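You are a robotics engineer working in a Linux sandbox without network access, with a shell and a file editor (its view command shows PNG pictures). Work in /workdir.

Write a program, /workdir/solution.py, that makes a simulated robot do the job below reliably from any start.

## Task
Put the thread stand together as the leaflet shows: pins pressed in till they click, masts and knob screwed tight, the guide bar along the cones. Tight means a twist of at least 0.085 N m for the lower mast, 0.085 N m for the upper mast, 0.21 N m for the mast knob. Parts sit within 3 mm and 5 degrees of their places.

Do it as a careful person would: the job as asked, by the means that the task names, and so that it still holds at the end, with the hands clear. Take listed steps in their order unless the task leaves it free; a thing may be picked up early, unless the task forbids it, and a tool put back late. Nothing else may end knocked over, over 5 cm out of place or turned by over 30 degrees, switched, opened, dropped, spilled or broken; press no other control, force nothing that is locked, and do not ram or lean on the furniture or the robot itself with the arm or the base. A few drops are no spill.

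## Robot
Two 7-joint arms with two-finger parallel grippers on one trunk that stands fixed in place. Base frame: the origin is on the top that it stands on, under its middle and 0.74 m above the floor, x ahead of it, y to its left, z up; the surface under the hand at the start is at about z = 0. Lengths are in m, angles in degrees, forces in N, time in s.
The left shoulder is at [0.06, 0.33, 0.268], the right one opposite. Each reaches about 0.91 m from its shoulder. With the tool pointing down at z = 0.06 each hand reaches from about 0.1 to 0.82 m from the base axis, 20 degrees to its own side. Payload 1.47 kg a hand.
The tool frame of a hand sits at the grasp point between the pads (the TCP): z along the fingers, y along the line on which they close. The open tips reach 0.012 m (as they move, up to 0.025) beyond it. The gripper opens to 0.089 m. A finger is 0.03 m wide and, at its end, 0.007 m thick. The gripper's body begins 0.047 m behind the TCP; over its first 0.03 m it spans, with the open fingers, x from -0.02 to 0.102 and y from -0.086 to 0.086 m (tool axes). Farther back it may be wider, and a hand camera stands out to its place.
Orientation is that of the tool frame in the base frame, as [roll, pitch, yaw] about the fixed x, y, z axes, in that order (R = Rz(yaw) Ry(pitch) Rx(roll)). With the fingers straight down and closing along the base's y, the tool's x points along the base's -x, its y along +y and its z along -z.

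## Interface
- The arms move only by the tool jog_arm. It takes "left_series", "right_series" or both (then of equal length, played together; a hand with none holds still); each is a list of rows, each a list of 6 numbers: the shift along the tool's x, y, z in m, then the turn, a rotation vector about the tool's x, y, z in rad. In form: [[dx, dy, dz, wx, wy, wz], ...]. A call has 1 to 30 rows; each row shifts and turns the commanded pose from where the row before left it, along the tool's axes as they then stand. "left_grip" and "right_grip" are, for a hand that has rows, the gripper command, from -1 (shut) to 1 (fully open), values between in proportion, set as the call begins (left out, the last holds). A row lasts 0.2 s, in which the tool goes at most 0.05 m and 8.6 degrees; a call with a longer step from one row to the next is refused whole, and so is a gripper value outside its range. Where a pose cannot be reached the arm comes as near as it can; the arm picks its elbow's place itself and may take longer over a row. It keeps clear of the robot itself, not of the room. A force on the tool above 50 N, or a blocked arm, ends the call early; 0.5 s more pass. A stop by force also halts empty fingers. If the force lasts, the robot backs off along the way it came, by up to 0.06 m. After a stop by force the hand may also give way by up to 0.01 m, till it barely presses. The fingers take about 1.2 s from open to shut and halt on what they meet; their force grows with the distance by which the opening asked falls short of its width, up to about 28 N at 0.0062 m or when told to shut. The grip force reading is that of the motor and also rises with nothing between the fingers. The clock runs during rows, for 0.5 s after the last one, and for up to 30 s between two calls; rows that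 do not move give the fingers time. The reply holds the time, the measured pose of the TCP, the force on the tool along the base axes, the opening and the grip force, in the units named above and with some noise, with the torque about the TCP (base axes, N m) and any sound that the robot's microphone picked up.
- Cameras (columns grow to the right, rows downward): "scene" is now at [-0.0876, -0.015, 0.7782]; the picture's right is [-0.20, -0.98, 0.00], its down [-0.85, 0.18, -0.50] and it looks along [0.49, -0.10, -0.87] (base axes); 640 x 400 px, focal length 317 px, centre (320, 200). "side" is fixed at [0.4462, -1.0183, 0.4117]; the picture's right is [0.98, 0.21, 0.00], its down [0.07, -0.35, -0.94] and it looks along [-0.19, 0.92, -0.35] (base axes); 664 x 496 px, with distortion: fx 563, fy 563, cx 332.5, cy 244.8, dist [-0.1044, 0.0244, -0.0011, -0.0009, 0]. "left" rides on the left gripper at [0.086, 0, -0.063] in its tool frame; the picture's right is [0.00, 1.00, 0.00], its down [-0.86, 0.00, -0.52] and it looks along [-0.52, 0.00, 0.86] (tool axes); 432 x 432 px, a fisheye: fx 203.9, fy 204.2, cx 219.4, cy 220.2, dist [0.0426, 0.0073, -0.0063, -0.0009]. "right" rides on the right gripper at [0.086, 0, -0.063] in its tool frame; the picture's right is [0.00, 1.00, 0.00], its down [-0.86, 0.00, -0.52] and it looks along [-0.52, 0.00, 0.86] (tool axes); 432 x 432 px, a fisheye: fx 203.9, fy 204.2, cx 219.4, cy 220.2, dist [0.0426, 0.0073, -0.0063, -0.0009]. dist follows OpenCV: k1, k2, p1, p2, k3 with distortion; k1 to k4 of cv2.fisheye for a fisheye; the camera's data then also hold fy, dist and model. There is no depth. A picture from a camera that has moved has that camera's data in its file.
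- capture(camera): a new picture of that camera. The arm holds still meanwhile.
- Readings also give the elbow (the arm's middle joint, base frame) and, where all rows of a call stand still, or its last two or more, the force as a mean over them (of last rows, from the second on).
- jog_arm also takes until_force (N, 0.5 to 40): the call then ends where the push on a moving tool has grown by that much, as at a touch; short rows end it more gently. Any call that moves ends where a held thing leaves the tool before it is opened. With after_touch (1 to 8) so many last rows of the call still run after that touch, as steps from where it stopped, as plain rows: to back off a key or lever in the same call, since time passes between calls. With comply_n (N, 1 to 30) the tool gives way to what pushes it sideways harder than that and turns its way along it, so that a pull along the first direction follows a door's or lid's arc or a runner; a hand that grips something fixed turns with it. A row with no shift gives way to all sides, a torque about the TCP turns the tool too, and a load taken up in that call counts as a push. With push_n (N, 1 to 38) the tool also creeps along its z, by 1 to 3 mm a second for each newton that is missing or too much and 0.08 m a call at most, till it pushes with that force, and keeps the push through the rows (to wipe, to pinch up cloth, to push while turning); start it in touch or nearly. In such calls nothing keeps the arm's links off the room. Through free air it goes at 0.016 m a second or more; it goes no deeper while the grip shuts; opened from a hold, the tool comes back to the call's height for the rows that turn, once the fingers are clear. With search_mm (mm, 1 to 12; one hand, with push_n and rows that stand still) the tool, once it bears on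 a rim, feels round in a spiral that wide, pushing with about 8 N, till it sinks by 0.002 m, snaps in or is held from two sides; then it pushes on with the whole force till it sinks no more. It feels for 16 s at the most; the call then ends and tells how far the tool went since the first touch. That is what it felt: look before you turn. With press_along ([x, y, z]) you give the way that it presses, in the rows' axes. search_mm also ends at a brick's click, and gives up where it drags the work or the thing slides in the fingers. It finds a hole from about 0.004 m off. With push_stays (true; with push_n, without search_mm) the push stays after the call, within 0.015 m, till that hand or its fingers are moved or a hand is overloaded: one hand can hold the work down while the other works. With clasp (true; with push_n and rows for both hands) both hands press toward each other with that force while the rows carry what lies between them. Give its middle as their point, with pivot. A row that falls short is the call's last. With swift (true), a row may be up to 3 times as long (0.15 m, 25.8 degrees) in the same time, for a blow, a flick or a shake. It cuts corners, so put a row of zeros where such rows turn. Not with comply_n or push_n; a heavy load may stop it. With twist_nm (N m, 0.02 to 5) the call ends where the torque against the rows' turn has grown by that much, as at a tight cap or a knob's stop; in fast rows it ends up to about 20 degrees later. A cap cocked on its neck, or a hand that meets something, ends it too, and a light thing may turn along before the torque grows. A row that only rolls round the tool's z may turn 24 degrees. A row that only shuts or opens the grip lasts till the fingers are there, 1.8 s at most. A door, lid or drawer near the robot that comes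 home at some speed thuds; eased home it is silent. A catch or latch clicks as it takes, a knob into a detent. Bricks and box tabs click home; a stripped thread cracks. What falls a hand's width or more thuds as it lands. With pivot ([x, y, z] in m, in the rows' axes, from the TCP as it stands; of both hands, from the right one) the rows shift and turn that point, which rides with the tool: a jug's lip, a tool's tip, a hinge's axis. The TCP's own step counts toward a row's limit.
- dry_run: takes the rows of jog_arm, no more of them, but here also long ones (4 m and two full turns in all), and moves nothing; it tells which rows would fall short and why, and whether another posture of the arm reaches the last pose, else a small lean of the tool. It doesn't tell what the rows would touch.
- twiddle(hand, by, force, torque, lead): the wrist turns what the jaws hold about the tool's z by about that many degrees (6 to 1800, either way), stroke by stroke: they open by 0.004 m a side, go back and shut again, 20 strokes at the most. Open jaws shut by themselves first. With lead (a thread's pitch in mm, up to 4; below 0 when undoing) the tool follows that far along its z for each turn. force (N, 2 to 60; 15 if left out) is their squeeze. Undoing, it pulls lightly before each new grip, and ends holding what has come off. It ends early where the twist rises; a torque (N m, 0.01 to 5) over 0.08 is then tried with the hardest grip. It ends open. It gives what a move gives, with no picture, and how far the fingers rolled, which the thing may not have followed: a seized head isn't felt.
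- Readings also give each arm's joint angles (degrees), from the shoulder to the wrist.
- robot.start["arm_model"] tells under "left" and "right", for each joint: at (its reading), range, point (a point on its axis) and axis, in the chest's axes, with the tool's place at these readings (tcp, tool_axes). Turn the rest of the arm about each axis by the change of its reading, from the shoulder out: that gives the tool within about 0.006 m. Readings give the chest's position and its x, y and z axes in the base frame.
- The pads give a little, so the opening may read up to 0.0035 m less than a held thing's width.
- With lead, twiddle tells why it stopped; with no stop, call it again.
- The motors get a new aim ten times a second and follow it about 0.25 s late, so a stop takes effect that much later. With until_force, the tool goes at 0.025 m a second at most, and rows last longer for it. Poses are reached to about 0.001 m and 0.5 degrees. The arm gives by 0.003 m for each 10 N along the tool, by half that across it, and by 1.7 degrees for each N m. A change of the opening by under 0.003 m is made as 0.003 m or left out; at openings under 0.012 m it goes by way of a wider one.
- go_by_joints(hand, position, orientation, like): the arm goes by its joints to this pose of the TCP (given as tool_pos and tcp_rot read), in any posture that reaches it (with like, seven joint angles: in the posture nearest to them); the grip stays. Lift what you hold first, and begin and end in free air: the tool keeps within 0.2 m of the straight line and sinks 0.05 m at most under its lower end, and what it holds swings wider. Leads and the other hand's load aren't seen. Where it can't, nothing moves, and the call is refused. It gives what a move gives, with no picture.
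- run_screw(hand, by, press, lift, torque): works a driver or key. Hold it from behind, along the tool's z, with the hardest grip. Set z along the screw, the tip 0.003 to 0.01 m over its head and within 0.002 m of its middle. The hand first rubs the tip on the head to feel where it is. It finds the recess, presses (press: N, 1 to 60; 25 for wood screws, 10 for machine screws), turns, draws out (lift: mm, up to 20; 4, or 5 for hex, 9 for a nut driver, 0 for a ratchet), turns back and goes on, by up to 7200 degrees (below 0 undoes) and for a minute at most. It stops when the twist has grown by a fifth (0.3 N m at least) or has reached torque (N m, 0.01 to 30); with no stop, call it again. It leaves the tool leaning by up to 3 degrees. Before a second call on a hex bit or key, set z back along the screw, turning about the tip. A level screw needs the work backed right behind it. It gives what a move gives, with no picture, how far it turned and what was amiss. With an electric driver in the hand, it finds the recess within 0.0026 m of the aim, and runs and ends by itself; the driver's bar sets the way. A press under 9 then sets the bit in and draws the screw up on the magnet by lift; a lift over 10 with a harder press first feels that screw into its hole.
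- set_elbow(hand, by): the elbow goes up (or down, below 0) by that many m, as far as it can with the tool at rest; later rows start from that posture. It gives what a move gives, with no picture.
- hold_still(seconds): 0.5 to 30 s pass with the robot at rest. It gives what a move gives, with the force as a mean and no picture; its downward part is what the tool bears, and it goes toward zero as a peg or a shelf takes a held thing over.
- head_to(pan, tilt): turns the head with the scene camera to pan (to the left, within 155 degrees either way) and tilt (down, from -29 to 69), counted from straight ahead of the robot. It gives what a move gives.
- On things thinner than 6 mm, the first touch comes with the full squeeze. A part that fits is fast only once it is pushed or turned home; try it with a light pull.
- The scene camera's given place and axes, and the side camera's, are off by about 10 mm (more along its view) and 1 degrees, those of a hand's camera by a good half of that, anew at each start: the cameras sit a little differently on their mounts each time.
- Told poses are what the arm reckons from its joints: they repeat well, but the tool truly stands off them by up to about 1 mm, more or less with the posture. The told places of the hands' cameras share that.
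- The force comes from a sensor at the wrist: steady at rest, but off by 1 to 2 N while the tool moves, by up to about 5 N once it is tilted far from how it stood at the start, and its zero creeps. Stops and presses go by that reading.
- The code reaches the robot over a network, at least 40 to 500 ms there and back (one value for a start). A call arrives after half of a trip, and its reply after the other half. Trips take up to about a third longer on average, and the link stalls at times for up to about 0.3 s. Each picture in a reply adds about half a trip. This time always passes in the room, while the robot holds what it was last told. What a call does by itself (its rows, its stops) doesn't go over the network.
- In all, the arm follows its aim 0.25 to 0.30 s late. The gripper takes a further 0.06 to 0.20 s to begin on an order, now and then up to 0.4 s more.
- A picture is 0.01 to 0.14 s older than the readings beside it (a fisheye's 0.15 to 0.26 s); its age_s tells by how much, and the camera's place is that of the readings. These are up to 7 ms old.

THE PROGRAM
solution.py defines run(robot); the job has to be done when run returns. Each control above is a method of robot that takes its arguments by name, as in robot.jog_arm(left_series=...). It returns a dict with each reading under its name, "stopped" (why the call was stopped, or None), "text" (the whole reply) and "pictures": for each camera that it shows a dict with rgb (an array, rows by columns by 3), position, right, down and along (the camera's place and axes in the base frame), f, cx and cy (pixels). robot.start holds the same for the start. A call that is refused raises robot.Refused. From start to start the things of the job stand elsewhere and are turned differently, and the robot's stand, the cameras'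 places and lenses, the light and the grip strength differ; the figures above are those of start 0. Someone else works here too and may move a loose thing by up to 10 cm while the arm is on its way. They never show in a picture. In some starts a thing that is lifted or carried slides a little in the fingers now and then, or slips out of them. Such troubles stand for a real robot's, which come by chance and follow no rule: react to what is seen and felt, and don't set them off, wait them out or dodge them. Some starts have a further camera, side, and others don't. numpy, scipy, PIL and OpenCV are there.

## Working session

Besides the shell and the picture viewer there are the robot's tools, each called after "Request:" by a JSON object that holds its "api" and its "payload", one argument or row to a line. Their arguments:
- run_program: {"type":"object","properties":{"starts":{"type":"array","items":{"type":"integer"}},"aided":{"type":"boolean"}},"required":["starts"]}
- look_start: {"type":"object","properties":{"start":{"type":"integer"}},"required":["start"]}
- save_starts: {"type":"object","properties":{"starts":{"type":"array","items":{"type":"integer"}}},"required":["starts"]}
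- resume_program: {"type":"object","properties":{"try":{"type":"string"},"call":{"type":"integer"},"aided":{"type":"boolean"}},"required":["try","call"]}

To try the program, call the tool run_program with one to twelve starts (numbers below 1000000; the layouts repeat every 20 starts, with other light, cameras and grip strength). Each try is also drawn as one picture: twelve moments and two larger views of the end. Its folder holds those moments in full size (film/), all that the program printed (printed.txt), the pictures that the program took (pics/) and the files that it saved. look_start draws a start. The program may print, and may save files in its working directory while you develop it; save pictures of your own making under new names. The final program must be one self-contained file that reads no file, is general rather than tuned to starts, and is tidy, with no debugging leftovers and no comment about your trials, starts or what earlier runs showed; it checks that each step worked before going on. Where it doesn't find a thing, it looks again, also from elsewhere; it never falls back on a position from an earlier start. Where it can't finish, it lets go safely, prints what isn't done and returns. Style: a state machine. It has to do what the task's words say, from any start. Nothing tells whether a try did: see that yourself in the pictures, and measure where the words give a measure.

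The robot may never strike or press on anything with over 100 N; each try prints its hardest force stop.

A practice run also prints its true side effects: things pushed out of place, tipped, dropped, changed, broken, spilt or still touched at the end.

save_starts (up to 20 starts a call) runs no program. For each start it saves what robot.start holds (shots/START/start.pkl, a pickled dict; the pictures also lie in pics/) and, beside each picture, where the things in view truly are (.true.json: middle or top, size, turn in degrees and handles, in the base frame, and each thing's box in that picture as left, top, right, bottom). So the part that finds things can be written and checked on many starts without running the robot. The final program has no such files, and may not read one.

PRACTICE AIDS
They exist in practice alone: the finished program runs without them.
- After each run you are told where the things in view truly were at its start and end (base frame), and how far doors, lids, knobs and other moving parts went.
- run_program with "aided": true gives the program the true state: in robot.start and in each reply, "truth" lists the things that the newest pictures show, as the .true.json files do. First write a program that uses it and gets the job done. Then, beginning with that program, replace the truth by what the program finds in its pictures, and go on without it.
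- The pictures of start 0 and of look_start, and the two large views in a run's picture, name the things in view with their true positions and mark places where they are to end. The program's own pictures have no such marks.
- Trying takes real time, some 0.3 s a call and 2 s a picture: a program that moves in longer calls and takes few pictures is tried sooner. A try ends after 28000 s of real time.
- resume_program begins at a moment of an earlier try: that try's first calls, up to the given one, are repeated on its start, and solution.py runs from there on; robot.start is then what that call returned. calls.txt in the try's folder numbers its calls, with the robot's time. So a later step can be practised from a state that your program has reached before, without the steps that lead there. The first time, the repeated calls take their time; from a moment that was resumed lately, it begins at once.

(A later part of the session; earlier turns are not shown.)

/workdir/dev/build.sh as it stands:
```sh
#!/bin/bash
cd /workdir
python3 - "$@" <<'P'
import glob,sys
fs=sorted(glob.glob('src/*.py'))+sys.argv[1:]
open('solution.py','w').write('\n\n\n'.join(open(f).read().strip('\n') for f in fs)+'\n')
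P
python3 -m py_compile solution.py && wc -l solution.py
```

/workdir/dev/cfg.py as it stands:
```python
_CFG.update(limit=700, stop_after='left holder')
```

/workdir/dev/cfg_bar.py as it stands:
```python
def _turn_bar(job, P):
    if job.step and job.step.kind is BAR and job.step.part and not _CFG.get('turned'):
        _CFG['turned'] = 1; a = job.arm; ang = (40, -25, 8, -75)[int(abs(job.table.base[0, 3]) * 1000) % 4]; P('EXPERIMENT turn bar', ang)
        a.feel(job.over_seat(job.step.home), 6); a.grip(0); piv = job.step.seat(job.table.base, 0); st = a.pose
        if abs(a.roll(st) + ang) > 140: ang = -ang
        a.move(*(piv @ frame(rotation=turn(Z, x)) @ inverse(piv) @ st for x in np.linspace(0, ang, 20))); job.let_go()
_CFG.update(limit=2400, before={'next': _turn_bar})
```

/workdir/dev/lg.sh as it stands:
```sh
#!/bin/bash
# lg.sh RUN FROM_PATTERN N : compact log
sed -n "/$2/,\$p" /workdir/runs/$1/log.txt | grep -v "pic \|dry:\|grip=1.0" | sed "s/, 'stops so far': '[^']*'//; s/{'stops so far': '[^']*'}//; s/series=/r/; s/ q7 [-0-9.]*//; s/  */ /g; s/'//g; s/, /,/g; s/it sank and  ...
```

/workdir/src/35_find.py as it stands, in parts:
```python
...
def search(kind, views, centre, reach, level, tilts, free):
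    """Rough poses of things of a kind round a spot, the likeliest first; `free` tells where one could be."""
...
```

Request:
{"api": "run_program", "payload": {
  "starts": [3,17,7,8],
  "aided": true
}}

```text
start 3: the program ran to its end; ended at 273 s after 129 calls; force stops 0; side effects: none; picture: runs/024_start3/film.png
truly, at the start (base frame, m): thread stand base middle [0.284, -0.106, 0.017], turned -96.0 degrees; cone holder middle [0.181, 0.331, 0.018], turned -97.0 degrees; quilting thread cone middle [0.451, -0.453, 0.05], turned -7.0 degrees; cone holder middle [0.275, 0.167, 0.026], turned -96.0 degrees; quilting thread cone middle [0.434, -0.592, 0.022], turned -135.0 degrees; cone holder middle [0.347, 0.18, 0.026], turned 57.0 degrees; quilting thread cone middle [0.378, -0.38, 0.058], turned -130.0 degrees; stand pincushion middle [0.315, 0.09, 0.027], turned 0.0 degrees; guide bar middle [0.203, -0.389, 0.022], turned -96.0 degrees; cone pin middle [0.41, 0.219, 0.053], turned -96.0 degrees; cone pin middle [0.404, 0.154, 0.053], turned -96.0 degrees; cone pin middle [0.398, 0.089, 0.053], turned -96.0 degrees; lower mast middle [0.281, -0.311, 0.067], turned -96.0 degrees; upper mast middle [0.265, -0.48, 0.06], turned -96.0 degrees; mast knob middle [0.262, -0.373, 0.019], turned 25.0 degrees; pin board middle [0.334, 0.161, 0.011], turned -96.0 degrees
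truly, at the end (base frame, m): thread stand base middle [0.284, -0.106, 0.017], turned -96.0 degrees; cone holder middle [0.181, 0.331, 0.018], turned -97.0 degrees; quilting thread cone middle [0.451, -0.453, 0.05], turned -7.0 degrees; cone holder middle [0.275, 0.167, 0.026], turned -96.0 degrees; quilting thread cone middle [0.434, -0.592, 0.022], turned -135.0 degrees; cone holder middle [0.347, 0.18, 0.026], turned 57.0 degrees; quilting thread cone middle [0.378, -0.38, 0.058], turned -130.0 degrees; stand pincushion middle [0.315, 0.09, 0.027], turned 0.0 degrees; guide bar middle [0.203, -0.389, 0.022], turned -96.0 degrees; cone pin middle [0.241, -0.187, 0.051], turned -115.0 degrees; cone pin middle [0.247, -0.101, 0.051], turned -130.0 degrees; cone pin middle [0.256, -0.018, 0.051], turned -115.0 degrees; lower mast middle [0.281, -0.311, 0.067], turned -96.0 degrees; upper mast middle [0.265, -0.48, 0.06], turned -96.0 degrees; mast knob middle [0.262, -0.373, 0.019], turned 25.0 degrees; cone board middle [0.291, -0.398, 0.011], turned -96.0 degrees
Not done: left holder, middle holder, right holder, pincushion, lower mast, red cone, yellow cone, blue cone, upper mast, guide bar, knob (None)
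sim 273 real 550 cpu 53 rss 259

start 17: the program ran to its end; ended at 265 s after 123 calls; force stops 0; side effects: none; picture: runs/024_start17/film.png
truly, at the start (base frame, m): thread stand base middle [0.234, 0.044, 0.017], turned -90.0 degrees; cone holder middle [0.224, 0.472, 0.018], turned 91.0 degrees; quilting thread cone middle [0.324, -0.243, 0.058], turned 11.0 degrees; cone holder middle [0.2, 0.314, 0.026], turned -90.0 degrees; quilting thread cone middle [0.35, -0.353, 0.058], turned 37.0 degrees; cone holder middle [0.188, 0.239, 0.026], turned -90.0 degrees; quilting thread cone middle [0.347, -0.155, 0.058], turned -90.0 degrees; stand pincushion middle [0.265, 0.279, 0.027], turned -90.0 degrees; guide bar middle [0.179, -0.246, 0.022], turned -90.0 degrees; cone pin middle [0.331, 0.378, 0.053], turned -90.0 degrees; cone pin middle [0.33, 0.313, 0.053], turned -90.0 degrees; cone pin middle [0.33, 0.248, 0.053], turned -90.0 degrees; lower mast middle [0.249, -0.161, 0.067], turned -90.0 degrees; upper mast middle [0.248, -0.331, 0.06], turned -90.0 degrees; mast knob middle [0.246, -0.273, 0.019], turned 151.0 degrees; thread stand leaflet middle [0.52, 0.121, 0.133], turned -88.0 degrees
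truly, at the end (base frame, m): thread stand base middle [0.234, 0.044, 0.017], turned -90.0 degrees; cone holder middle [0.224, 0.472, 0.018], turned 91.0 degrees; quilting thread cone middle [0.324, -0.243, 0.058], turned 11.0 degrees; cone holder middle [0.2, 0.314, 0.026], turned -90.0 degrees; quilting thread cone middle [0.35, -0.353, 0.058], turned 37.0 degrees; cone holder middle [0.187, 0.239, 0.026], turned -90.0 degrees; quilting thread cone middle [0.347, -0.155, 0.058], turned -90.0 degrees; stand pincushion middle [0.264, 0.279, 0.027], turned -90.0 degrees; guide bar middle [0.179, -0.246, 0.022], turned -90.0 degrees; cone pin middle [0.197, -0.04, 0.051], turned -163.0 degrees; cone pin middle [0.199, 0.044, 0.051], turned -149.0 degrees; cone pin middle [0.199, 0.129, 0.051], turned -121.0 degrees; lower mast middle [0.249, -0.161, 0.067], turned -90.0 degrees; upper mast middle [0.248, -0.331, 0.06], turned -90.0 degrees; mast knob middle [0.246, -0.273, 0.019], turned 151.0 degrees; pin board middle [0.26, 0.314, 0.011], turned -90.0 degrees
Not done: left holder, middle holder, right holder, pincushion, lower mast, red cone, yellow cone, blue cone, upper mast, guide bar, knob (None)
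sim 265 real 559 cpu 56 rss 258

start 7: the program ran to its end; ended at 338 s after 130 calls; force stops 0; side effects: none; picture: runs/024_start7/film.png
truly, at the start (base frame, m): thread stand base middle [0.271, -0.134, 0.017], turned -91.0 degrees; cone holder middle [0.123, 0.245, 0.018], turned -77.0 degrees; quilting thread cone middle [0.463, -0.429, 0.05], turned 124.0 degrees; cone holder middle [0.323, 0.212, 0.026], turned -176.0 degrees; quilting thread cone middle [0.396, -0.521, 0.058], turned 148.0 degrees; cone holder middle [0.246, 0.045, 0.026], turned 1.0 degrees; quilting thread cone middle [0.452, -0.246, 0.022], turned 176.0 degrees; stand pincushion middle [0.312, 0.039, 0.027], turned -82.0 degrees; guide bar middle [0.213, -0.423, 0.022], turned -91.0 degrees; cone pin middle [0.372, 0.199, 0.053], turned -91.0 degrees; cone pin middle [0.371, 0.134, 0.053], turned -91.0 degrees; cone pin middle [0.37, 0.069, 0.053], turned -91.0 degrees; lower mast middle [0.284, -0.339, 0.067], turned -91.0 degrees; upper mast middle [0.281, -0.509, 0.06], turned -91.0 degrees; mast knob middle [0.258, -0.453, 0.019], turned -77.0 degrees; cone board middle [0.301, -0.425, 0.011], turned -91.0 degrees
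truly, at the end (base frame, m): thread stand base middle [0.271, -0.134, 0.017], turned -91.0 degrees; cone holder middle [0.123, 0.245, 0.018], turned -77.0 degrees; quilting thread cone middle [0.463, -0.429, 0.05], turned 124.0 degrees; cone holder middle [0.322, 0.212, 0.026], turned -176.0 degrees; quilting thread cone middle [0.396, -0.521, 0.058], turned 148.0 degrees; cone holder middle [0.245, 0.045, 0.026], turned 1.0 degrees; quilting thread cone middle [0.452, -0.246, 0.022], turned 176.0 degrees; stand pincushion middle [0.311, 0.039, 0.027], turned -82.0 degrees; guide bar middle [0.213, -0.423, 0.022], turned -91.0 degrees; cone pin middle [0.233, -0.217, 0.051], turned -126.0 degrees; cone pin middle [0.236, -0.133, 0.051], turned -124.0 degrees; cone pin middle [0.237, -0.049, 0.051], turned -120.0 degrees; lower mast middle [0.284, -0.339, 0.067], turned -91.0 degrees; upper mast middle [0.281, -0.509, 0.06], turned -91.0 degrees; mast knob middle [0.258, -0.453, 0.019], turned -77.0 degrees; cone board middle [0.301, -0.425, 0.011], turned -91.0 degrees
Not done: left holder, middle holder, right holder, pincushion, lower mast, red cone, yellow cone, blue cone, upper mast, guide bar, knob (None)
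sim 338 real 658 cpu 57 rss 258

start 8: the program ran to its end; ended at 446 s after 217 calls; force stops 0; side effects: none; picture: runs/024_start8/film.png
truly, at the start (base frame, m): thread stand base middle [0.279, -0.146, 0.017], turned -56.0 degrees; cone holder middle [-0.076, 0.08, 0.018], turned 149.0 degrees; quilting thread cone middle [0.641, -0.251, 0.022], turned -66.0 degrees; cone holder middle [0.098, 0.057, 0.026], turned -56.0 degrees; quilting thread cone middle [0.649, -0.489, 0.022], turned 25.0 degrees; cone holder middle [0.131, -0.012, 0.026], turned -56.0 degrees; quilting thread cone middle [0.486, -0.245, 0.058], turned -56.0 degrees; stand pincushion middle [0.18, 0.034, 0.027], turned -97.0 degrees; guide bar middle [0.399, -0.416, 0.022], turned -56.0 degrees; cone pin middle [0.169, 0.184, 0.053], turned -56.0 degrees; cone pin middle [0.206, 0.13, 0.053], turned -56.0 degrees; cone pin middle [0.242, 0.077, 0.053], turned -56.0 degrees; lower mast middle [0.409, -0.306, 0.067], turned -56.0 degrees; upper mast middle [0.505, -0.447, 0.06], turned -56.0 degrees; mast knob middle [0.455, -0.377, 0.019], turned -56.0 degrees; thread stand leaflet middle [0.499, 0.03, 0.133], turned -59.0 degrees
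truly, at the end (base frame, m): thread stand base middle [0.279, -0.146, 0.017], turned -56.0 degrees; cone holder middle [-0.076, 0.08, 0.018], turned 149.0 degrees; quilting thread cone middle [0.641, -0.251, 0.022], turned -66.0 degrees; cone holder middle [0.098, 0.057, 0.026], turned -56.0 degrees; quilting thread cone middle [0.649, -0.489, 0.022], turned 25.0 degrees; cone holder middle [0.131, -0.011, 0.026], turned -56.0 degrees; quilting thread cone middle [0.486, -0.245, 0.058], turned -56.0 degrees; stand pincushion middle [0.18, 0.035, 0.027], turned -97.0 degrees; guide bar middle [0.399, -0.416, 0.022], turned -56.0 degrees; cone pin middle [0.3, -0.237, 0.051], turned 6.0 degrees; cone pin middle [0.251, -0.167, 0.051], turned -68.0 degrees; cone pin middle [0.203, -0.096, 0.051], turned -67.0 degrees; lower mast middle [0.409, -0.306, 0.067], turned -56.0 degrees; upper mast middle [0.505, -0.447, 0.06], turned -56.0 degrees; mast knob middle [0.455, -0.377, 0.019], turned -56.0 degrees
Not done: left holder, middle holder, right holder, pincushion, lower mast, red cone, yellow cone, blue cone, upper mast, guide bar, knob (None)
sim 446 real 871 cpu 105 rss 294
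```

```bash
cd /workdir && cat > dev/pins.py <<'EOF'
import re,glob,sys
for f in sorted(glob.glob(f'/workdir/runs/{sys.argv[1]}_start*/log.txt')):
    s=''; on=False
    for l in open(f):
        m=re.search(r'-> \[(.*?)\] F \[(.*?)\]',l)
        if 'force=2.0' in l: p0=eval(m[1]); s+='\n %s %s t%.0f'%(f.split('_start')[1].split('/')[0],l.split()[2],p0[2])
        if 'mm=4 n=15' in l: p=eval(m[1]); s+=' seek %.1f,%.1f z%.1f %s|'%(p[0]-p0[0],p[1]-p0[1],p[2],'SNAP' if "'snap" in l else '')
        if re.search(r'^ *[\d.]+ [A-Z]',l): on='FASTEN' in l and ' pin' in l
        elif on and m: p=eval(m[1]); F=eval(m[2]); s+=' %.1f:%.0f(%.0f)%s%s'%(p[2],F[2],(F[0]**2+F[1]**2)**.5,'SNAP' if 'snap' in l else '',''.join(re.findall(r'limit at \d+',l)))
    print(s,end='')
print()
EOF
python3 dev/pins.py 024; grep -h "SETBACK\|LOCATE" runs/024_start*/log.txt; sed -n 1,34p runs/024_start8/log.txt | grep -v " pic " | cut -c1-150
```

```text
 17 l t62 seek -0.5,0.4 z54.7 | 54.7:9(4) 54.5:15(6) 51.6:10(2)SNAP 51.6:1(2)
 17 l t62 seek 1.3,-0.8 z55.3 | 55.2:10(5) 55.2:16(7) 55.0:18(5) 54.7:21(6) 51.3:16(3)SNAP 51.3:-2(6)
 17 l t61 seek -0.3,0.1 z54.9 | 54.9:10(1) 52.8:9(1) 51.1:17(4)SNAP 51.1:-1(5)
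 3 l t61 seek -2.1,0.3 z55.3 | 55.4:8(4) 55.3:14(5) 55.3:18(6) 55.2:20(6) 54.4:23(6) 50.6:20(3)SNAP 50.6:5(5)
 3 l t61 seek 1.8,0.5 z57.8 | 57.8:9(5) 57.8:11(5) 57.7:16(5) 57.7:22(8) 57.7:24(7) 53.2:18(3) 49.0:21(3)SNAP 49.0:4(7)
 3 r t61 seek -0.8,-0.4 z54.0 | 54.0:10(4) 53.8:15(4) 51.8:12(3) 50.0:17(4)SNAP 50.0:0(3)
 7 l t62 seek -0.4,-0.7 z56.1 | 56.1:10(4) 56.1:14(5) 55.8:18(5) 55.5:20(5) 51.6:15(1)SNAP 51.5:4(4)
 7 l t62 seek 0.9,0.5 z55.9 | 55.9:10(5) 55.9:14(7) 55.8:15(5) 55.4:21(7) 54.8:21(5) 52.4:22(5) 48.3:20(2)SNAP 48.3:7(5)
 7 r t62 seek -1.4,1.8 z55.5 | 55.5:10(5) 55.5:15(5) 55.2:19(5) 54.8:22(6) 53.6:22(5) 48.6:16(1)SNAP 48.6:1(5)
 8 l t63 seek 0.2,-2.2 z55.4 | 55.3:11(10) 55.3:12(7) 55.3:18(8) 54.9:19(5) 51.5:17(4)SNAP 51.5:4(4)
 8 l t63 seek 0.8,-1.3 z55.7 | 55.7:7(3) 55.7:13(6) 55.7:15(5) 52.3:13(4)SNAP 52.3:5(1)
 8 l t60 seek 1.5,-1.2 z54.9 | 62.0:10(3) 61.9:15(4) 61.4:18(3) 58.4:14(2)SNAP 58.4:1(4)
   0.0 SURVEY  call 0
  91.6   base [280.0, -146.2] 123.79 boards [(0.73, [270.5, -23.3]), (0.74, [-289.3, -37.7])]
  91.6    holder 0.81 at [98.7, 58.3, 25.8] tilt 0 ERR [0.7, 1.3, -0.2] truetilt 0
  91.6    holder 0.80 at [130.0, -11.0, 25.8] tilt 0 ERR [-1.0, 1.0, -0.2] truetilt 0
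  91.6    holder 0.48 at [-69.5, 82.8, 22.2] tilt 4 ERR [6.5, 2.8, 4.2] truetilt 0
  91.6    pincushion 0.73 at [181.1, 34.4, 27.0] tilt 0 ERR [1.1, 0.4, -0.0] truetilt 0
  91.6    pin 0.61 at [243.3, 75.3, 52.5] tilt 0 ERR [1.3, -1.7, -0.5] truetilt 0
  91.6    pin 0.60 at [207.3, 129.9, 52.5] tilt 0 ERR [1.3, -0.1, -0.5] truetilt 0
  91.6    red cone 0.68 at [641.0, -250.7, 24.1] tilt 95 ERR [0.0, 0.3, 2.1] truetilt 95
  91.6    yellow cone 0.76 at [648.8, -488.3, 24.6] tilt 95 ERR [-0.2, 0.7, 2.6] truetilt 95
  91.6    blue cone 0.80 at [486.4, -244.3, 57.5] tilt 0 ERR [0.4, 0.7, -0.5] truetilt 0
  91.6    guide bar 0.91 at [398.2, -415.8, 22.0] tilt 0 ERR [-0.8, 0.2, 0.0] truetilt 0
  91.6    upper mast 0.70 at [505.0, -446.1, 59.5] tilt 0 ERR [-0.0, 0.9, -0.5] truetilt 0
  91.6    knob 0.86 at [455.3, -376.9, 18.5] tilt 0 ERR [0.3, 0.1, -0.5] truetilt 0
  91.6    lower mast 0.57 at [408.9, -305.4, 67.0] tilt 0 ERR [-0.1, 0.6, 0.0] truetilt 0
  91.6 NEXT  call 57
  91.6 PLAN left pin call 57
```

```bash
cd /workdir && cp dev/cfg_bar.py dev/cfg.py && dev/build.sh dev/spy.py
```

```text
2042 solution.py
```

Request:
{"api": "run_program", "payload": {
  "starts": [0,1,5,8,19,15],
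  "aided": true
}}

```text
start 0: the program ran to its end; ended at 2419 s after 772 calls; force stops 0; side effects: none; picture: runs/025_start0/film.png
truly, at the start (base frame, m): thread stand base middle [0.253, -0.08, 0.017], turned -97.0 degrees; cone holder middle [0.216, 0.298, 0.026], turned 168.0 degrees; quilting thread cone middle [0.348, -0.398, 0.058], turned 82.0 degrees; cone holder middle [0.311, 0.224, 0.026], turned -171.0 degrees; quilting thread cone middle [0.428, -0.514, 0.022], turned 87.0 degrees; cone holder middle [0.389, 0.052, 0.023], turned -25.0 degrees; quilting thread cone middle [0.424, -0.206, 0.022], turned -34.0 degrees; stand pincushion middle [0.254, 0.099, 0.027], turned -133.0 degrees; guide bar middle [0.166, -0.361, 0.022], turned -97.0 degrees; cone pin middle [0.387, 0.242, 0.053], turned -97.0 degrees; cone pin middle [0.379, 0.177, 0.053], turned -97.0 degrees; cone pin middle [0.371, 0.113, 0.053], turned -97.0 degrees; lower mast middle [0.245, -0.285, 0.067], turned -97.0 degrees; upper mast middle [0.225, -0.454, 0.06], turned -97.0 degrees; mast knob middle [0.233, -0.339, 0.019], turned 171.0 degrees; thread stand leaflet middle [0.56, -0.139, 0.133], turned -94.0 degrees
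truly, at the end (base frame, m): thread stand base middle [0.253, -0.08, 0.017], turned -97.0 degrees; cone holder middle [0.208, -0.159, 0.041], turned -167.0 degrees; quilting thread cone middle [0.228, 0.008, 0.076], turned 162.0 degrees; cone holder middle [0.218, -0.076, 0.041], turned -176.0 degrees; quilting thread cone middle [0.217, -0.075, 0.076], turned 42.0 degrees; cone holder middle [0.228, 0.008, 0.041], turned -18.0 degrees; quilting thread cone middle [0.208, -0.158, 0.076], turned 14.0 degrees; stand pincushion middle [0.283, -0.165, 0.039], turned -159.0 degrees; guide bar middle [0.298, -0.085, 0.21], turned -178.0 degrees; cone pin middle [0.208, -0.16, 0.051], turned -101.0 degrees; cone pin middle [0.218, -0.075, 0.051], turned -133.0 degrees; cone pin middle [0.228, 0.009, 0.051], turned -118.0 degrees; lower mast middle [0.298, -0.085, 0.079], turned -54.0 degrees; upper mast middle [0.298, -0.085, 0.172], turned -137.0 degrees; mast knob middle [0.298, -0.085, 0.224], turned 71.0 degrees; cone board middle [0.253, -0.372, 0.011], turned -97.0 degrees
Not done: guide bar, knob (the fingers did not close on the part)
sim 2419 real 6481 cpu 275 rss 550 lower mast/pick: part is not where it was; guide bar/check: part is not in its place; guide bar/pick: id not close on the part; guide bar/pick: id not close on the part; guide bar/pick: id not close on the part; guide bar/pick: id not close on the part; guide bar/pick: id not close on the part; guide bar/pick: id not close on the part

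start 1: the program ran to its end; ended at 1816 s after 628 calls; force stops 0; side effects: none; picture: runs/025_start1/film.png
truly, at the start (base frame, m): thread stand base middle [0.237, -0.134, 0.017], turned -98.0 degrees; cone holder middle [0.274, 0.211, 0.026], turned -139.0 degrees; quilting thread cone middle [0.432, -0.487, 0.022], turned -112.0 degrees; cone holder middle [0.238, 0.138, 0.026], turned -98.0 degrees; quilting thread cone middle [0.268, -0.516, 0.058], turned -122.0 degrees; cone holder middle [0.216, 0.065, 0.026], turned -98.0 degrees; quilting thread cone middle [0.403, -0.358, 0.043], turned 131.0 degrees; stand pincushion middle [0.411, 0.009, 0.023], turned 100.0 degrees; guide bar middle [0.147, -0.415, 0.022], turned -98.0 degrees; cone pin middle [0.376, 0.185, 0.053], turned -98.0 degrees; cone pin middle [0.367, 0.121, 0.053], turned -98.0 degrees; cone pin middle [0.359, 0.057, 0.053], turned -98.0 degrees; lower mast middle [0.227, -0.34, 0.067], turned -98.0 degrees; upper mast middle [0.205, -0.508, 0.06], turned -98.0 degrees; mast knob middle [0.214, -0.424, 0.019], turned -98.0 degrees; thread stand leaflet middle [0.545, -0.175, 0.133], turned -97.0 degrees
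truly, at the end (base frame, m): thread stand base middle [0.238, -0.134, 0.017], turned -98.0 degrees; cone holder middle [0.191, -0.214, 0.041], turned -146.0 degrees; quilting thread cone middle [0.214, -0.045, 0.076], turned 161.0 degrees; cone holder middle [0.203, -0.129, 0.041], turned -106.0 degrees; quilting thread cone middle [0.204, -0.13, 0.077], turned -26.0 degrees; cone holder middle [0.215, -0.045, 0.041], turned -108.0 degrees; quilting thread cone middle [0.191, -0.215, 0.076], turned -84.0 degrees; stand pincushion middle [0.266, -0.221, 0.039], turned 90.0 degrees; guide bar middle [0.282, -0.141, 0.209], turned 147.0 degrees; cone pin middle [0.192, -0.214, 0.051], turned -121.0 degrees; cone pin middle [0.203, -0.13, 0.051], turned -105.0 degrees; cone pin middle [0.214, -0.045, 0.051], turned -121.0 degrees; lower mast middle [0.282, -0.14, 0.079], turned -51.0 degrees; upper mast middle [0.282, -0.14, 0.172], turned 82.0 degrees; mast knob middle [0.282, -0.14, 0.224], turned 48.0 degrees; cone board middle [0.234, -0.426, 0.011], turned -98.0 degrees
Not done: guide bar, knob (the fingers did not close on the part)
sim 1816 real 4078 cpu 230 rss 590 right pin/fit:  is now the measured one; pincushion/check: part is not in its place; guide bar/pick: part is not where it was; guide bar/pick: id not close on the part; guide bar/pick: id not close on the part; guide bar/pick: id not close on the part; guide bar/pick: id not close on the part; guide bar/pick: id not close on the part

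start 5: the program ran to its end; ended at 1472 s after 537 calls; force stops 0; side effects: none; picture: runs/025_start5/film.png
truly, at the start (base frame, m): thread stand base middle [0.293, -0.127, 0.017], turned -87.0 degrees; cone holder middle [0.094, 0.215, 0.018], turned -134.0 degrees; quilting thread cone middle [0.404, -0.418, 0.058], turned -114.0 degrees; cone holder middle [0.242, 0.14, 0.026], turned -87.0 degrees; quilting thread cone middle [0.541, -0.577, 0.022], turned 46.0 degrees; cone holder middle [0.397, 0.03, 0.024], turned -84.0 degrees; quilting thread cone middle [0.506, -0.404, 0.05], turned -123.0 degrees; stand pincushion middle [0.29, 0.212, 0.027], turned -175.0 degrees; guide bar middle [0.257, -0.42, 0.022], turned -87.0 degrees; cone pin middle [0.368, 0.213, 0.053], turned -87.0 degrees; cone pin middle [0.371, 0.148, 0.053], turned -87.0 degrees; cone pin middle [0.375, 0.083, 0.053], turned -87.0 degrees; lower mast middle [0.322, -0.331, 0.067], turned -87.0 degrees; upper mast middle [0.332, -0.501, 0.06], turned -87.0 degrees; mast knob middle [0.302, -0.428, 0.019], turned -169.0 degrees; thread stand leaflet middle [0.594, -0.105, 0.133], turned -89.0 degrees
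truly, at the end (base frame, m): thread stand base middle [0.293, -0.128, 0.017], turned -87.0 degrees; quilting thread cone middle [0.252, -0.045, 0.076], turned -49.0 degrees; cone holder middle [0.253, -0.045, 0.041], turned -94.0 degrees; quilting thread cone middle [0.258, -0.129, 0.076], turned -123.0 degrees; cone holder middle [0.258, -0.13, 0.041], turned -41.0 degrees; quilting thread cone middle [0.262, -0.213, 0.076], turned -91.0 degrees; stand pincushion middle [0.338, -0.207, 0.039], turned 144.0 degrees; guide bar middle [0.339, -0.125, 0.21], turned 50.0 degrees; cone pin middle [0.263, -0.215, 0.051], turned -128.0 degrees; cone pin middle [0.258, -0.13, 0.051], turned -128.0 degrees; cone pin middle [0.253, -0.045, 0.051], turned -115.0 degrees; lower mast middle [0.338, -0.125, 0.079], turned -47.0 degrees; upper mast middle [0.338, -0.125, 0.172], turned -101.0 degrees; mast knob middle [0.338, -0.125, 0.224], turned 147.0 degrees; cone board middle [0.344, -0.415, 0.011], turned -87.0 degrees
Not done: guide bar, knob (no guide bar is to be seen)
sim 1472 real 3558 cpu 203 rss 396 middle holder/carry: DROP; right holder/pick: part is not where it was

start 8: the program ran to its end; ended at 807 s after 476 calls; force stops 0; side effects: none; picture: runs/025_start8/film.png
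truly, at the start (base frame, m): thread stand base middle [0.279, -0.146, 0.017], turned -56.0 degrees; cone holder middle [-0.076, 0.08, 0.018], turned 149.0 degrees; quilting thread cone middle [0.641, -0.251, 0.022], turned -66.0 degrees; cone holder middle [0.098, 0.057, 0.026], turned -56.0 degrees; quilting thread cone middle [0.649, -0.489, 0.022], turned 25.0 degrees; cone holder middle [0.131, -0.012, 0.026], turned -56.0 degrees; quilting thread cone middle [0.486, -0.245, 0.058], turned -56.0 degrees; stand pincushion middle [0.18, 0.034, 0.027], turned -97.0 degrees; guide bar middle [0.399, -0.416, 0.022], turned -56.0 degrees; cone pin middle [0.169, 0.184, 0.053], turned -56.0 degrees; cone pin middle [0.206, 0.13, 0.053], turned -56.0 degrees; cone pin middle [0.242, 0.077, 0.053], turned -56.0 degrees; lower mast middle [0.409, -0.306, 0.067], turned -56.0 degrees; upper mast middle [0.505, -0.447, 0.06], turned -56.0 degrees; mast knob middle [0.455, -0.377, 0.019], turned -56.0 degrees; thread stand leaflet middle [0.499, 0.03, 0.133], turned -59.0 degrees
truly, at the end (base frame, m): thread stand base middle [0.279, -0.146, 0.017], turned -56.0 degrees; cone holder middle [-0.076, 0.08, 0.018], turned 149.0 degrees; quilting thread cone middle [0.641, -0.251, 0.022], turned -66.0 degrees; cone holder middle [0.251, -0.165, 0.041], turned -97.0 degrees; quilting thread cone middle [0.649, -0.489, 0.022], turned 25.0 degrees; cone holder middle [0.203, -0.096, 0.041], turned -67.0 degrees; quilting thread cone middle [0.486, -0.245, 0.058], turned -56.0 degrees; stand pincushion middle [0.181, 0.034, 0.027], turned -97.0 degrees; guide bar middle [0.399, -0.416, 0.022], turned -56.0 degrees; cone pin middle [0.299, -0.237, 0.051], turned -52.0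 degrees; cone pin middle [0.251, -0.166, 0.051], turned -67.0 degrees; cone pin middle [0.204, -0.095, 0.051], turned -66.0 degrees; lower mast middle [0.409, -0.306, 0.067], turned -56.0 degrees; upper mast middle [0.505, -0.447, 0.06], turned -56.0 degrees; mast knob middle [0.455, -0.377, 0.019], turned -56.0 degrees
Not done: right holder, pincushion, lower mast, red cone, yellow cone, blue cone, upper mast, guide bar, knob (no holder is to be seen)
sim 807 real 1785 cpu 171 rss 313 right holder/pick: part is not where it was; right holder/find:  is now the measured one

start 19: the program ran to its end; ended at 2054 s after 698 calls; force stops 0; side effects: none; picture: runs/025_start19/film.png
truly, at the start (base frame, m): thread stand base middle [0.226, -0.087, 0.017], turned -78.0 degrees; cone holder middle [-0.004, 0.192, 0.018], turned 63.0 degrees; quilting thread cone middle [0.382, -0.302, 0.058], turned -2.0 degrees; cone holder middle [0.186, 0.257, 0.026], turned 106.0 degrees; quilting thread cone middle [0.452, -0.436, 0.058], turned -145.0 degrees; cone holder middle [0.138, 0.093, 0.026], turned -78.0 degrees; quilting thread cone middle [0.387, -0.219, 0.058], turned -171.0 degrees; stand pincushion middle [0.324, 0.168, 0.023], turned -118.0 degrees; guide bar middle [0.236, -0.382, 0.022], turned -78.0 degrees; cone pin middle [0.247, 0.26, 0.053], turned -78.0 degrees; cone pin middle [0.261, 0.197, 0.053], turned -78.0 degrees; cone pin middle [0.275, 0.133, 0.053], turned -78.0 degrees; lower mast middle [0.286, -0.284, 0.067], turned -78.0 degrees; upper mast middle [0.322, -0.45, 0.06], turned -78.0 degrees; mast knob middle [0.302, -0.528, 0.011], turned 90.0 degrees; thread stand leaflet middle [0.544, -0.141, 0.133],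 turned -73.0 degrees
truly, at the end (base frame, m): thread stand base middle [0.226, -0.087, 0.017], turned -78.0 degrees; quilting thread cone middle [0.174, -0.012, 0.077], turned 68.0 degrees; cone holder middle [0.21, -0.178, 0.041], turned 130.0 degrees; quilting thread cone middle [0.191, -0.097, 0.077], turned -73.0 degrees; cone holder middle [0.173, -0.012, 0.041], turned -79.0 degrees; quilting thread cone middle [0.21, -0.18, 0.076], turned -148.0 degrees; stand pincushion middle [0.283, -0.159, 0.039], turned -150.0 degrees; guide bar middle [0.27, -0.078, 0.21], turned -29.0 degrees; cone pin middle [0.21, -0.178, 0.051], turned -125.0 degrees; cone pin middle [0.174, -0.012, 0.051], turned -110.0 degrees; cone pin middle [0.192, -0.095, 0.051], turned -110.0 degrees; lower mast middle [0.27, -0.078, 0.079], turned -29.0 degrees; upper mast middle [0.27, -0.078, 0.172], turned -107.0 degrees; mast knob middle [0.27, -0.078, 0.224], turned 42.0 degrees; cone board middle [0.322, -0.363, 0.011], turned -78.0 degrees
Not done: guide bar, knob (the fingers did not close on the part)
sim 2054 real 4648 cpu 257 rss 627 guide bar/pick: part is not where it was; guide bar/pick: id not close on the part; guide bar/pick: part is not where it was; guide bar/pick: id not close on the part; guide bar/pick: id not close on the part; guide bar/pick: id not close on the part; guide bar/pick: id not close on the part; guide bar/pick: id not close on the part

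start 15: the program ran to its end; ended at 1874 s after 661 calls; force stops 0; side effects: none; picture: runs/025_start15/film.png
truly, at the start (base frame, m): thread stand base middle [0.29, -0.187, 0.017], turned -81.0 degrees; cone holder middle [0.159, 0.228, 0.018], turned 83.0 degrees; quilting thread cone middle [0.45, -0.455, 0.058], turned -81.0 degrees; cone holder middle [0.245, 0.149, 0.026], turned -83.0 degrees; quilting thread cone middle [0.489, -0.654, 0.022], turned 1.0 degrees; cone holder middle [0.295, 0.03, 0.026], turned -61.0 degrees; quilting thread cone middle [0.435, -0.364, 0.058], turned -81.0 degrees; stand pincushion middle [0.387, 0.165, 0.023], turned -120.0 degrees; guide bar middle [0.284, -0.482, 0.022], turned -81.0 degrees; cone pin middle [0.33, 0.159, 0.053], turned -81.0 degrees; cone pin middle [0.341, 0.095, 0.053], turned -81.0 degrees; cone pin middle [0.351, 0.031, 0.053], turned -81.0 degrees; lower mast middle [0.34, -0.387, 0.067], turned -81.0 degrees; upper mast middle [0.367, -0.554, 0.06], turned -81.0 degrees; mast knob middle [0.332, -0.465, 0.019], turned -148.0 degrees; cone board middle [0.371, -0.468, 0.011], turned -81.0 degrees
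truly, at the end (base frame, m): thread stand base middle [0.29, -0.187, 0.017], turned -81.0 degrees; cone holder middle [0.27, -0.276, 0.041], turned 130.0 degrees; quilting thread cone middle [0.241, -0.111, 0.076], turned -9.0 degrees; cone holder middle [0.256, -0.192, 0.041], turned -118.0 degrees; quilting thread cone middle [0.256, -0.192, 0.076], turned -110.0 degrees; cone holder middle [0.242, -0.109, 0.041], turned -54.0 degrees; quilting thread cone middle [0.27, -0.275, 0.076], turned -65.0 degrees; stand pincushion middle [0.344, -0.261, 0.039], turned 144.0 degrees; guide bar middle [0.334, -0.18, 0.21], turned -110.0 degrees; cone pin middle [0.269, -0.276, 0.051], turned -117.0 degrees; cone pin middle [0.256, -0.193, 0.051], turned -99.0 degrees; cone pin middle [0.242, -0.109, 0.051], turned -102.0 degrees; lower mast middle [0.335, -0.18, 0.079], turned -37.0 degrees; upper mast middle [0.335, -0.18, 0.172], turned 123.0 degrees; mast knob middle [0.335, -0.18, 0.224], turned 3.0 degrees; cone board middle [0.371, -0.468, 0.011], turned -81.0 degrees
Not done: guide bar, knob (no guide bar is to be seen)
sim 1874 real 4622 cpu 255 rss 420 right holder/fit: the part does not go on; right holder/fit: the part does not go on; right holder/fit: the part does not go on; red cone/carry: DROP
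```

```bash
cd /workdir; dev/lg.sh 025_start1 "EASE" 22 150; echo; dev/lg.sh 025_start5 "EASE" 12 150; echo; grep -A12 "CHECK guide bar" runs/025_start0/log.txt | grep -v " pic " | head -12 | cut -c1-170; grep -B6 "CHECK guide bar" runs/025_start0/log.txt | head -7 | cut -c1-170
```

```text
1279.9 EASE knob call 407
1303.9 twi r by=-240 force=25 torque=1.0 lead=-1 -> [283.2,-140.7,233.4] F [0.5,1.2,1.2] w 0.0443 {fingers roll: -240.0,strokes: 3} foot 214.7
1305.5 jog r r1 grip=0.08 -> [283.2,-140.7,233.4] F [0.7,1.1,1.3] w 0.0475 foot 214.7
1307.2 NEXT knob call 410
1307.2 FIND guide bar call 410
1321.3 fit: guide bar 0.70 at [282.1,-140.7,210.5] tilt 1 ERR [0.1,0.3,1.5] truetilt 0 moved [0.5,-0.0,1.5] skew -45.2
1344.4 fit: guide bar 0.50 at [282.6,-140.4,210.2] tilt 0 ERR [0.6,0.6,1.2] truetilt 0 moved [1.0,0.3,1.2] skew -44.9
1344.4 found guide bar 0.44 at [282.6,-140.4,210.2] tilt 0 ERR [0.6,0.6,1.2] truetilt 0
1344.4 PLAN guide bar call 428
1362.4 GBJ [11.8,-54.1,-40.0,128.9,-31.9,96.7,36.7] -> [-54.8,-35.1,0.0,131.5,-0.1,83.5,0.1]
1362.4 go_ r position=3 like=7 orientation=3 -> [232.3,-575.4,329.4] F [0.2,1.3,1.1] w 0.0888 
1362.4 plan right lean 0 slant 0 roll 81->38 w 20.0 cost 0.98 cpu 0.1
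1362.4 PICK guide bar call 432
1370.3 jog r r29 grip=-0.15 -> [265.7,-117.9,269.0] F [0.4,1.0,1.2] w 0.0383 
1370.3 fit: guide bar 0.10 at [283.4,-140.0,210.2] tilt 0 ERR [1.4,1.0,1.2] truetilt 0 moved [0.7,0.4,-0.0] skew -45.6
1370.3 SETBACK the part is not where it was
1370.3 RECOVER guide bar call 434
1372.0 jog r r1 grip=-0.15 -> [265.7,-118.0,269.1] F [0.3,1.1,1.7] w 0.0383 
1373.6 FIND guide bar call 436
1387.6 fit: guide bar 0.70 at [282.4,-140.9,210.8] tilt 1 ERR [0.4,0.1,1.8] truetilt 0 moved [0.7,-0.2,1.8] skew -65.6
1387.6 found guide bar 0.60 at [282.4,-140.9,210.8] tilt 1 ERR [0.4,0.1,1.8] truetilt 0
1387.6 PLAN guide bar call 445

1173.7 EASE knob call 409
1185.3 twi r by=-240 force=25 torque=1.0 lead=-1 -> [337.0,-125.6,244.5] F [0.7,0.1,0.6] w 0.0448 {fingers roll: -240.0,strokes: 2} foot 214.6
1186.7 jog r r1 grip=0.08 -> [337.0,-125.6,244.5] F [0.3,0.1,0.4] w 0.048 foot 214.6
1188.2 NEXT knob call 412
1188.2 FIND guide bar call 412
1201.5 fit: guide bar 0.74 at [338.6,-125.4,210.4] tilt 0 ERR [-0.4,0.6,0.4] truetilt 0 moved [0.9,-0.7,1.4] skew 80.2
1220.5 fit: guide bar 0.34 at [338.1,-125.3,210.1] tilt 1 ERR [-0.9,-0.3,0.1] truetilt 0 moved [0.4,-0.7,1.1] skew 80.8
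1239.9 fit: guide bar 0.73 at [339.0,-124.8,210.6] tilt 0 ERR [-0.0,0.2,0.6] truetilt 0 moved [1.3,-0.1,1.6] skew 43.5
1261.7 fit: guide bar 0.69 at [338.6,-124.6,211.1] tilt 0 ERR [-0.4,0.4,1.1] truetilt 0 moved [1.0,0.1,2.1] skew 43.6
1280.1 GBJ [12.6,-54.6,-40.5,128.8,-32.2,96.9,37.0] -> [-55.0,-34.9,0.0,131.5,-0.1,83.5,0.1]

 972.8 CHECK guide bar call 334
 974.2     jog r series=1 grip=-0.15 -> [307.8, 4.9, 221.6] F [0.4, 0.1, 1.1] w 0.0382 q7 -19.0 {'heard': 'thud'} foot 201.3
 975.9    fit: guide bar 0.14 at [297.8, -84.5, 208.9] tilt 0 ERR [-14.2, -152.5, 187.9] truetilt 175 moved [0.2, 0.1, -0.1] skew -38.9
 975.9   SETBACK the part is not in its place
 975.9 RECOVER guide bar call 337
 981.2     jog r series=14 grip=1.0 -> [251.7, -79.0, 289.4] F [1.0, 0.1, 0.8] w 0.0886 q7 -112.2  
 986.4     jog r series=18 grip=1.0 -> [253.6, -79.8, 289.9] F [0.8, 0.0, 1.1] w 0.0886 q7 -26.3  
 991.6     jog r series=18 grip=1.0 -> [252.8, -78.5, 289.9] F [0.7, 0.1, 0.8] w 0.0886 q7 57.4  
 991.6 FIND guide bar call 346
--
1068.9 CHECK guide bar call 377
1070.3     jog l series=1 grip=-0.15 -> [298.1, -85.0, 223.9] F [-0.3, -0.4, 0.7] w 0.0382 q7 -34.7  foot 206.4
 959.4    fit: guide bar 0.11 at [297.1, -86.2, 272.9] tilt 0 ERR [0.1, -8.2, 37.9] truetilt 24 moved [0.0, 0.0, 0.0] skew 0.2
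 959.4 FIT guide bar call 330
 961.3     jog r force=3.0 series=15 -> [307.6, 2.7, 281.5] F [0.8, 0.3, 0.7] w 0.0202 q7 -21.6 {'stopped': 'row 3 (right): touch'} foot 260.6
 964.8     jog r force=8.0 series=13 -> [307.9, 5.5, 238.0] F [0.8, 0.3, 6.3] w 0.0202 q7 -18.9  foot 218.5
 970.7     jog r mm=5 n=9 along=3 series=5 -> [307.6, 2.8, 209.4] F [0.7, -0.1, 1.0] w 0.0202 q7 -17.5 {'stopped': 'row 5 (right): it sank and bears again, or is held fro
 972.8     jog r force=6.0 series=6 -> [307.9, 4.8, 221.6] F [0.7, 0.2, 0.9] w 0.0202 q7 -19.0  foot 201.3
 972.8 CHECK guide bar call 334
```

```bash
cd /workdir && dev/lg.sh 025_start8 "PLAN right holder" 14 230; echo; dev/lg.sh 025_start15 "PLAN right holder" 26 170;  echo; dev/lg.sh 025_start1 "FIT right pin" 6 330; dev/lg.sh 025_start1 "PLAN pincushion" 22 150
```

```text
 507.1 PLAN right holder call 236
 511.2 ASIDE plan left lean 20 slant 20 roll -74->-68 w 39.0 cost 0.65 cpu 9.4
 511.2 PICK right holder call 321
 545.0 jog l r30 grip=0.29 -> [79.5,100.9,151.4] F [0.2,0.1,-0.2] w 0.0576 
 548.2 fit: holder 0.15 at [-85.5,84.0,13.0] tilt 0 ERR [-9.5,4.0,-5.0] truetilt 0 moved [-3.5,-2.6,-0.0] 
 548.2 SETBACK the part is not where it was
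 548.2 RECOVER right holder call 324
 549.5 jog l r1 grip=0.29 -> [-103.0,92.1,83.3] F [-0.1,-0.2,0.2] w 0.0576 
 551.0 FIND right holder call 326
 569.0 SETBACK stopped in row 23 (left hand): the arm was blocked (arm near the robots body); the commanded pose is now the measured one
 569.0 RECOVER right holder call 340
 569.0 FIND right holder call 340
 614.3 GBJ [-10.1,-42.2,-30.2,130.4,-19.7,88.2,22.2] -> [-54.9,-34.9,0.1,131.4,-0.1,83.6,0.4]
 668.8 fit: holder 0.09 at [298.1,-237.1,38.8] tilt 0 ERR [47.1,-72.1,-2.2] truetilt 0 moved [-0.1,-0.7,-2.0] 

 322.7 PLAN right holder call 147
 329.9 plan left lean 20 slant 20 roll 31->81 w 39.6 cost 0.72 cpu 1.6
 329.9 PICK right holder call 150
 334.8 jog l r16 grip=0.29 -> [178.1,221.1,88.2] F [-0.3,0.3,-0.3] w 0.0577 
 334.8 fit: holder 0.94 at [158.9,227.4,17.8] tilt 0 ERR [-0.1,-0.6,-0.2] truetilt 0 moved [2.4,0.6,0.0] 
 334.8 fit: holder 0.95 at [158.8,227.4,17.7] tilt 0 ERR [-0.2,-0.6,-0.3] truetilt 0 moved [1.8,0.1,-0.0] 
 339.4 jog l force=6.0 r11 -> [160.8,226.5,32.6] F [0.2,-0.2,-0.3] w 0.0577 
 341.6 jog l r1 grip=-1.0 -> [160.5,226.5,32.4] F [-0.3,0.2,-0.3] w 0.0389 
 343.7 jog l force=10.0 r7 -> [160.5,226.4,47.4] F [-0.4,0.1,-0.7] w 0.0389 foot 14.8
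 343.7 CARRY right holder call 156
 348.6 fit: holder 0.78 at [269.1,-278.1,150.7] tilt 0 ERR [-0.9,-0.1,0.7] truetilt 0 moved [-0.1,-0.3,0.2] 
 348.6 LOCATE right holder call 158
 361.9 base [290.7,-187.3] 99.92
 361.9 CARRY right holder call 167
 368.9 fit: holder 0.78 at [270.2,-276.8,150.2] tilt 1 ERR [-1.8,-0.8,0.2] truetilt 1 moved [-0.3,-0.3,0.2] 
 368.9 FIT right holder call 169
 372.6 jog l force=3.0 r13 -> [273.1,-277.0,125.8] F [-0.5,-0.1,0.2] w 0.0389 {stopped: row 12 (left): touch} foot 93.5
 374.3 jog l force=8.0 r5 -> [273.4,-277.4,125.7] F [-0.6,0.5,0.7] w 0.0389 {stopped: row 5 (left): touch} foot 93.4
 391.7 jog l mm=5 n=9 along=3 r5 -> [280.5,-275.5,121.3] F [-2.2,0.8,7.4] w 0.0384 {the left too: [0.0074,0.0023,-0.0043]} foot 89.1
 393.1 jog l force=6.0 r18 -> [281.6,-275.9,121.7] F [-1.0,0.8,0.8] w 0.0384 {stopped: row 3 (left): touch} foot 89.5
 393.1 SETBACK the part does not go on
 393.1 RECOVER right holder call 173
 395.3 jog l force=10.0 r7 -> [281.9,-274.7,136.0] F [-0.1,0.2,-0.7] w 0.0384 foot 103.7
 395.3 CARRY right holder call 174
 397.3 fit: holder 0.54 at [271.6,-276.8,150.8] tilt 2 ERR [-4.4,-1.8,0.8] truetilt 30 moved [1.1,0.2,1.6] 
 397.3 FIT right holder call 176

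 267.3 FIT right pin call 111
 271.3 jog r force=2.0 r12 -> [189.7,-212.3,63.2] F [0.5,0.5,1.1] w 0.0081 {stopped: row 12 (right): touch} foot 19.6
 275.4 jog r mm=4 n=15 along=3 r5 -> [191.1,-214.5,58.6] F [1.0,0.8,-0.8] w 0.0081 {stopped: "row 5 (right): the arm was blocked (arm near the robots body)",the right to: [0.0013,-0.0022,-0.0044]} foot 15.0
 275.4 SETBACK stopped in row 5 (right hand): the arm was blocked (arm near the robots body); the commanded pose is now the measured one
 275.4 RECOVER right pin call 113
 277.6 jog r force=10.0 r7 -> [191.0,-214.3,74.2] F [0.3,0.4,0.1] w 0.0081 foot 30.6
 429.2 PLAN pincushion call 179
 433.8 plan right lean 0 slant 16 roll 79->84 w 38.5 cost 0.20 cpu 1.3
 433.8 PICK pincushion call 182
 442.0 jog r r29 grip=0.27 -> [427.4,3.0,89.6] F [0.0,0.8,0.8] w 0.0572 
 442.0 fit: pincushion 0.87 at [410.6,8.4,22.7] tilt 16 ERR [-0.4,-0.6,-0.3] truetilt 15 moved [1.2,0.8,0.0] 
 442.0 fit: pincushion 0.87 at [410.5,8.4,22.8] tilt 17 ERR [-0.5,-0.6,-0.2] truetilt 15 moved [0.5,0.3,-0.0] 
 446.8 jog r force=6.0 r10 -> [415.5,6.5,38.9] F [0.0,0.6,1.0] w 0.0572 
 448.9 jog r r1 grip=-1.0 -> [415.3,7.0,39.4] F [0.0,1.0,0.9] w 0.0389 
 451.2 jog r force=10.0 r7 -> [415.5,6.9,55.1] F [-0.1,0.6,0.4] w 0.0389 foot 20.8
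 451.2 CARRY pincushion call 188
 455.2 fit: pincushion 0.27 at [265.1,-221.8,86.5] tilt 2 ERR [0.1,0.2,0.5] truetilt 4 moved [-0.2,-0.0,0.0] 
 455.2 FIT pincushion call 190
 459.2 jog r force=3.0 r13 -> [266.6,-221.4,61.3] F [0.8,1.8,1.1] w 0.0389 {stopped: row 12 (right): touch} foot 25.4
 460.6 jog r force=8.0 r3 -> [266.7,-220.4,57.1] F [1.8,4.1,1.8] w 0.0389 foot 21.2
 462.0 jog r force=6.0 r3 -> [266.4,-220.8,57.3] F [1.6,1.2,0.2] w 0.0389 {stopped: row 3 (right): touch} foot 21.4
 462.0 CHECK pincushion call 193
 463.5 jog r r1 grip=0.27 -> [265.1,-221.4,57.4] F [-0.2,0.7,0.8] w 0.0567 foot 21.5
 465.1 fit: pincushion 0.37 at [265.6,-221.0,39.0] tilt 0 ERR [0.6,0.0,-0.0] truetilt 0 moved [0.4,0.2,-0.0] 
 465.1 SETBACK the part is not in its place
 465.1 RECOVER pincushion call 196
 479.4 FIND pincushion call 205
 493.3 fit: pincushion 0.75 at [265.6,-221.0,39.2] tilt 0 ERR [0.6,0.0,0.2] truetilt 0 moved [0.4,0.2,0.2] 
```

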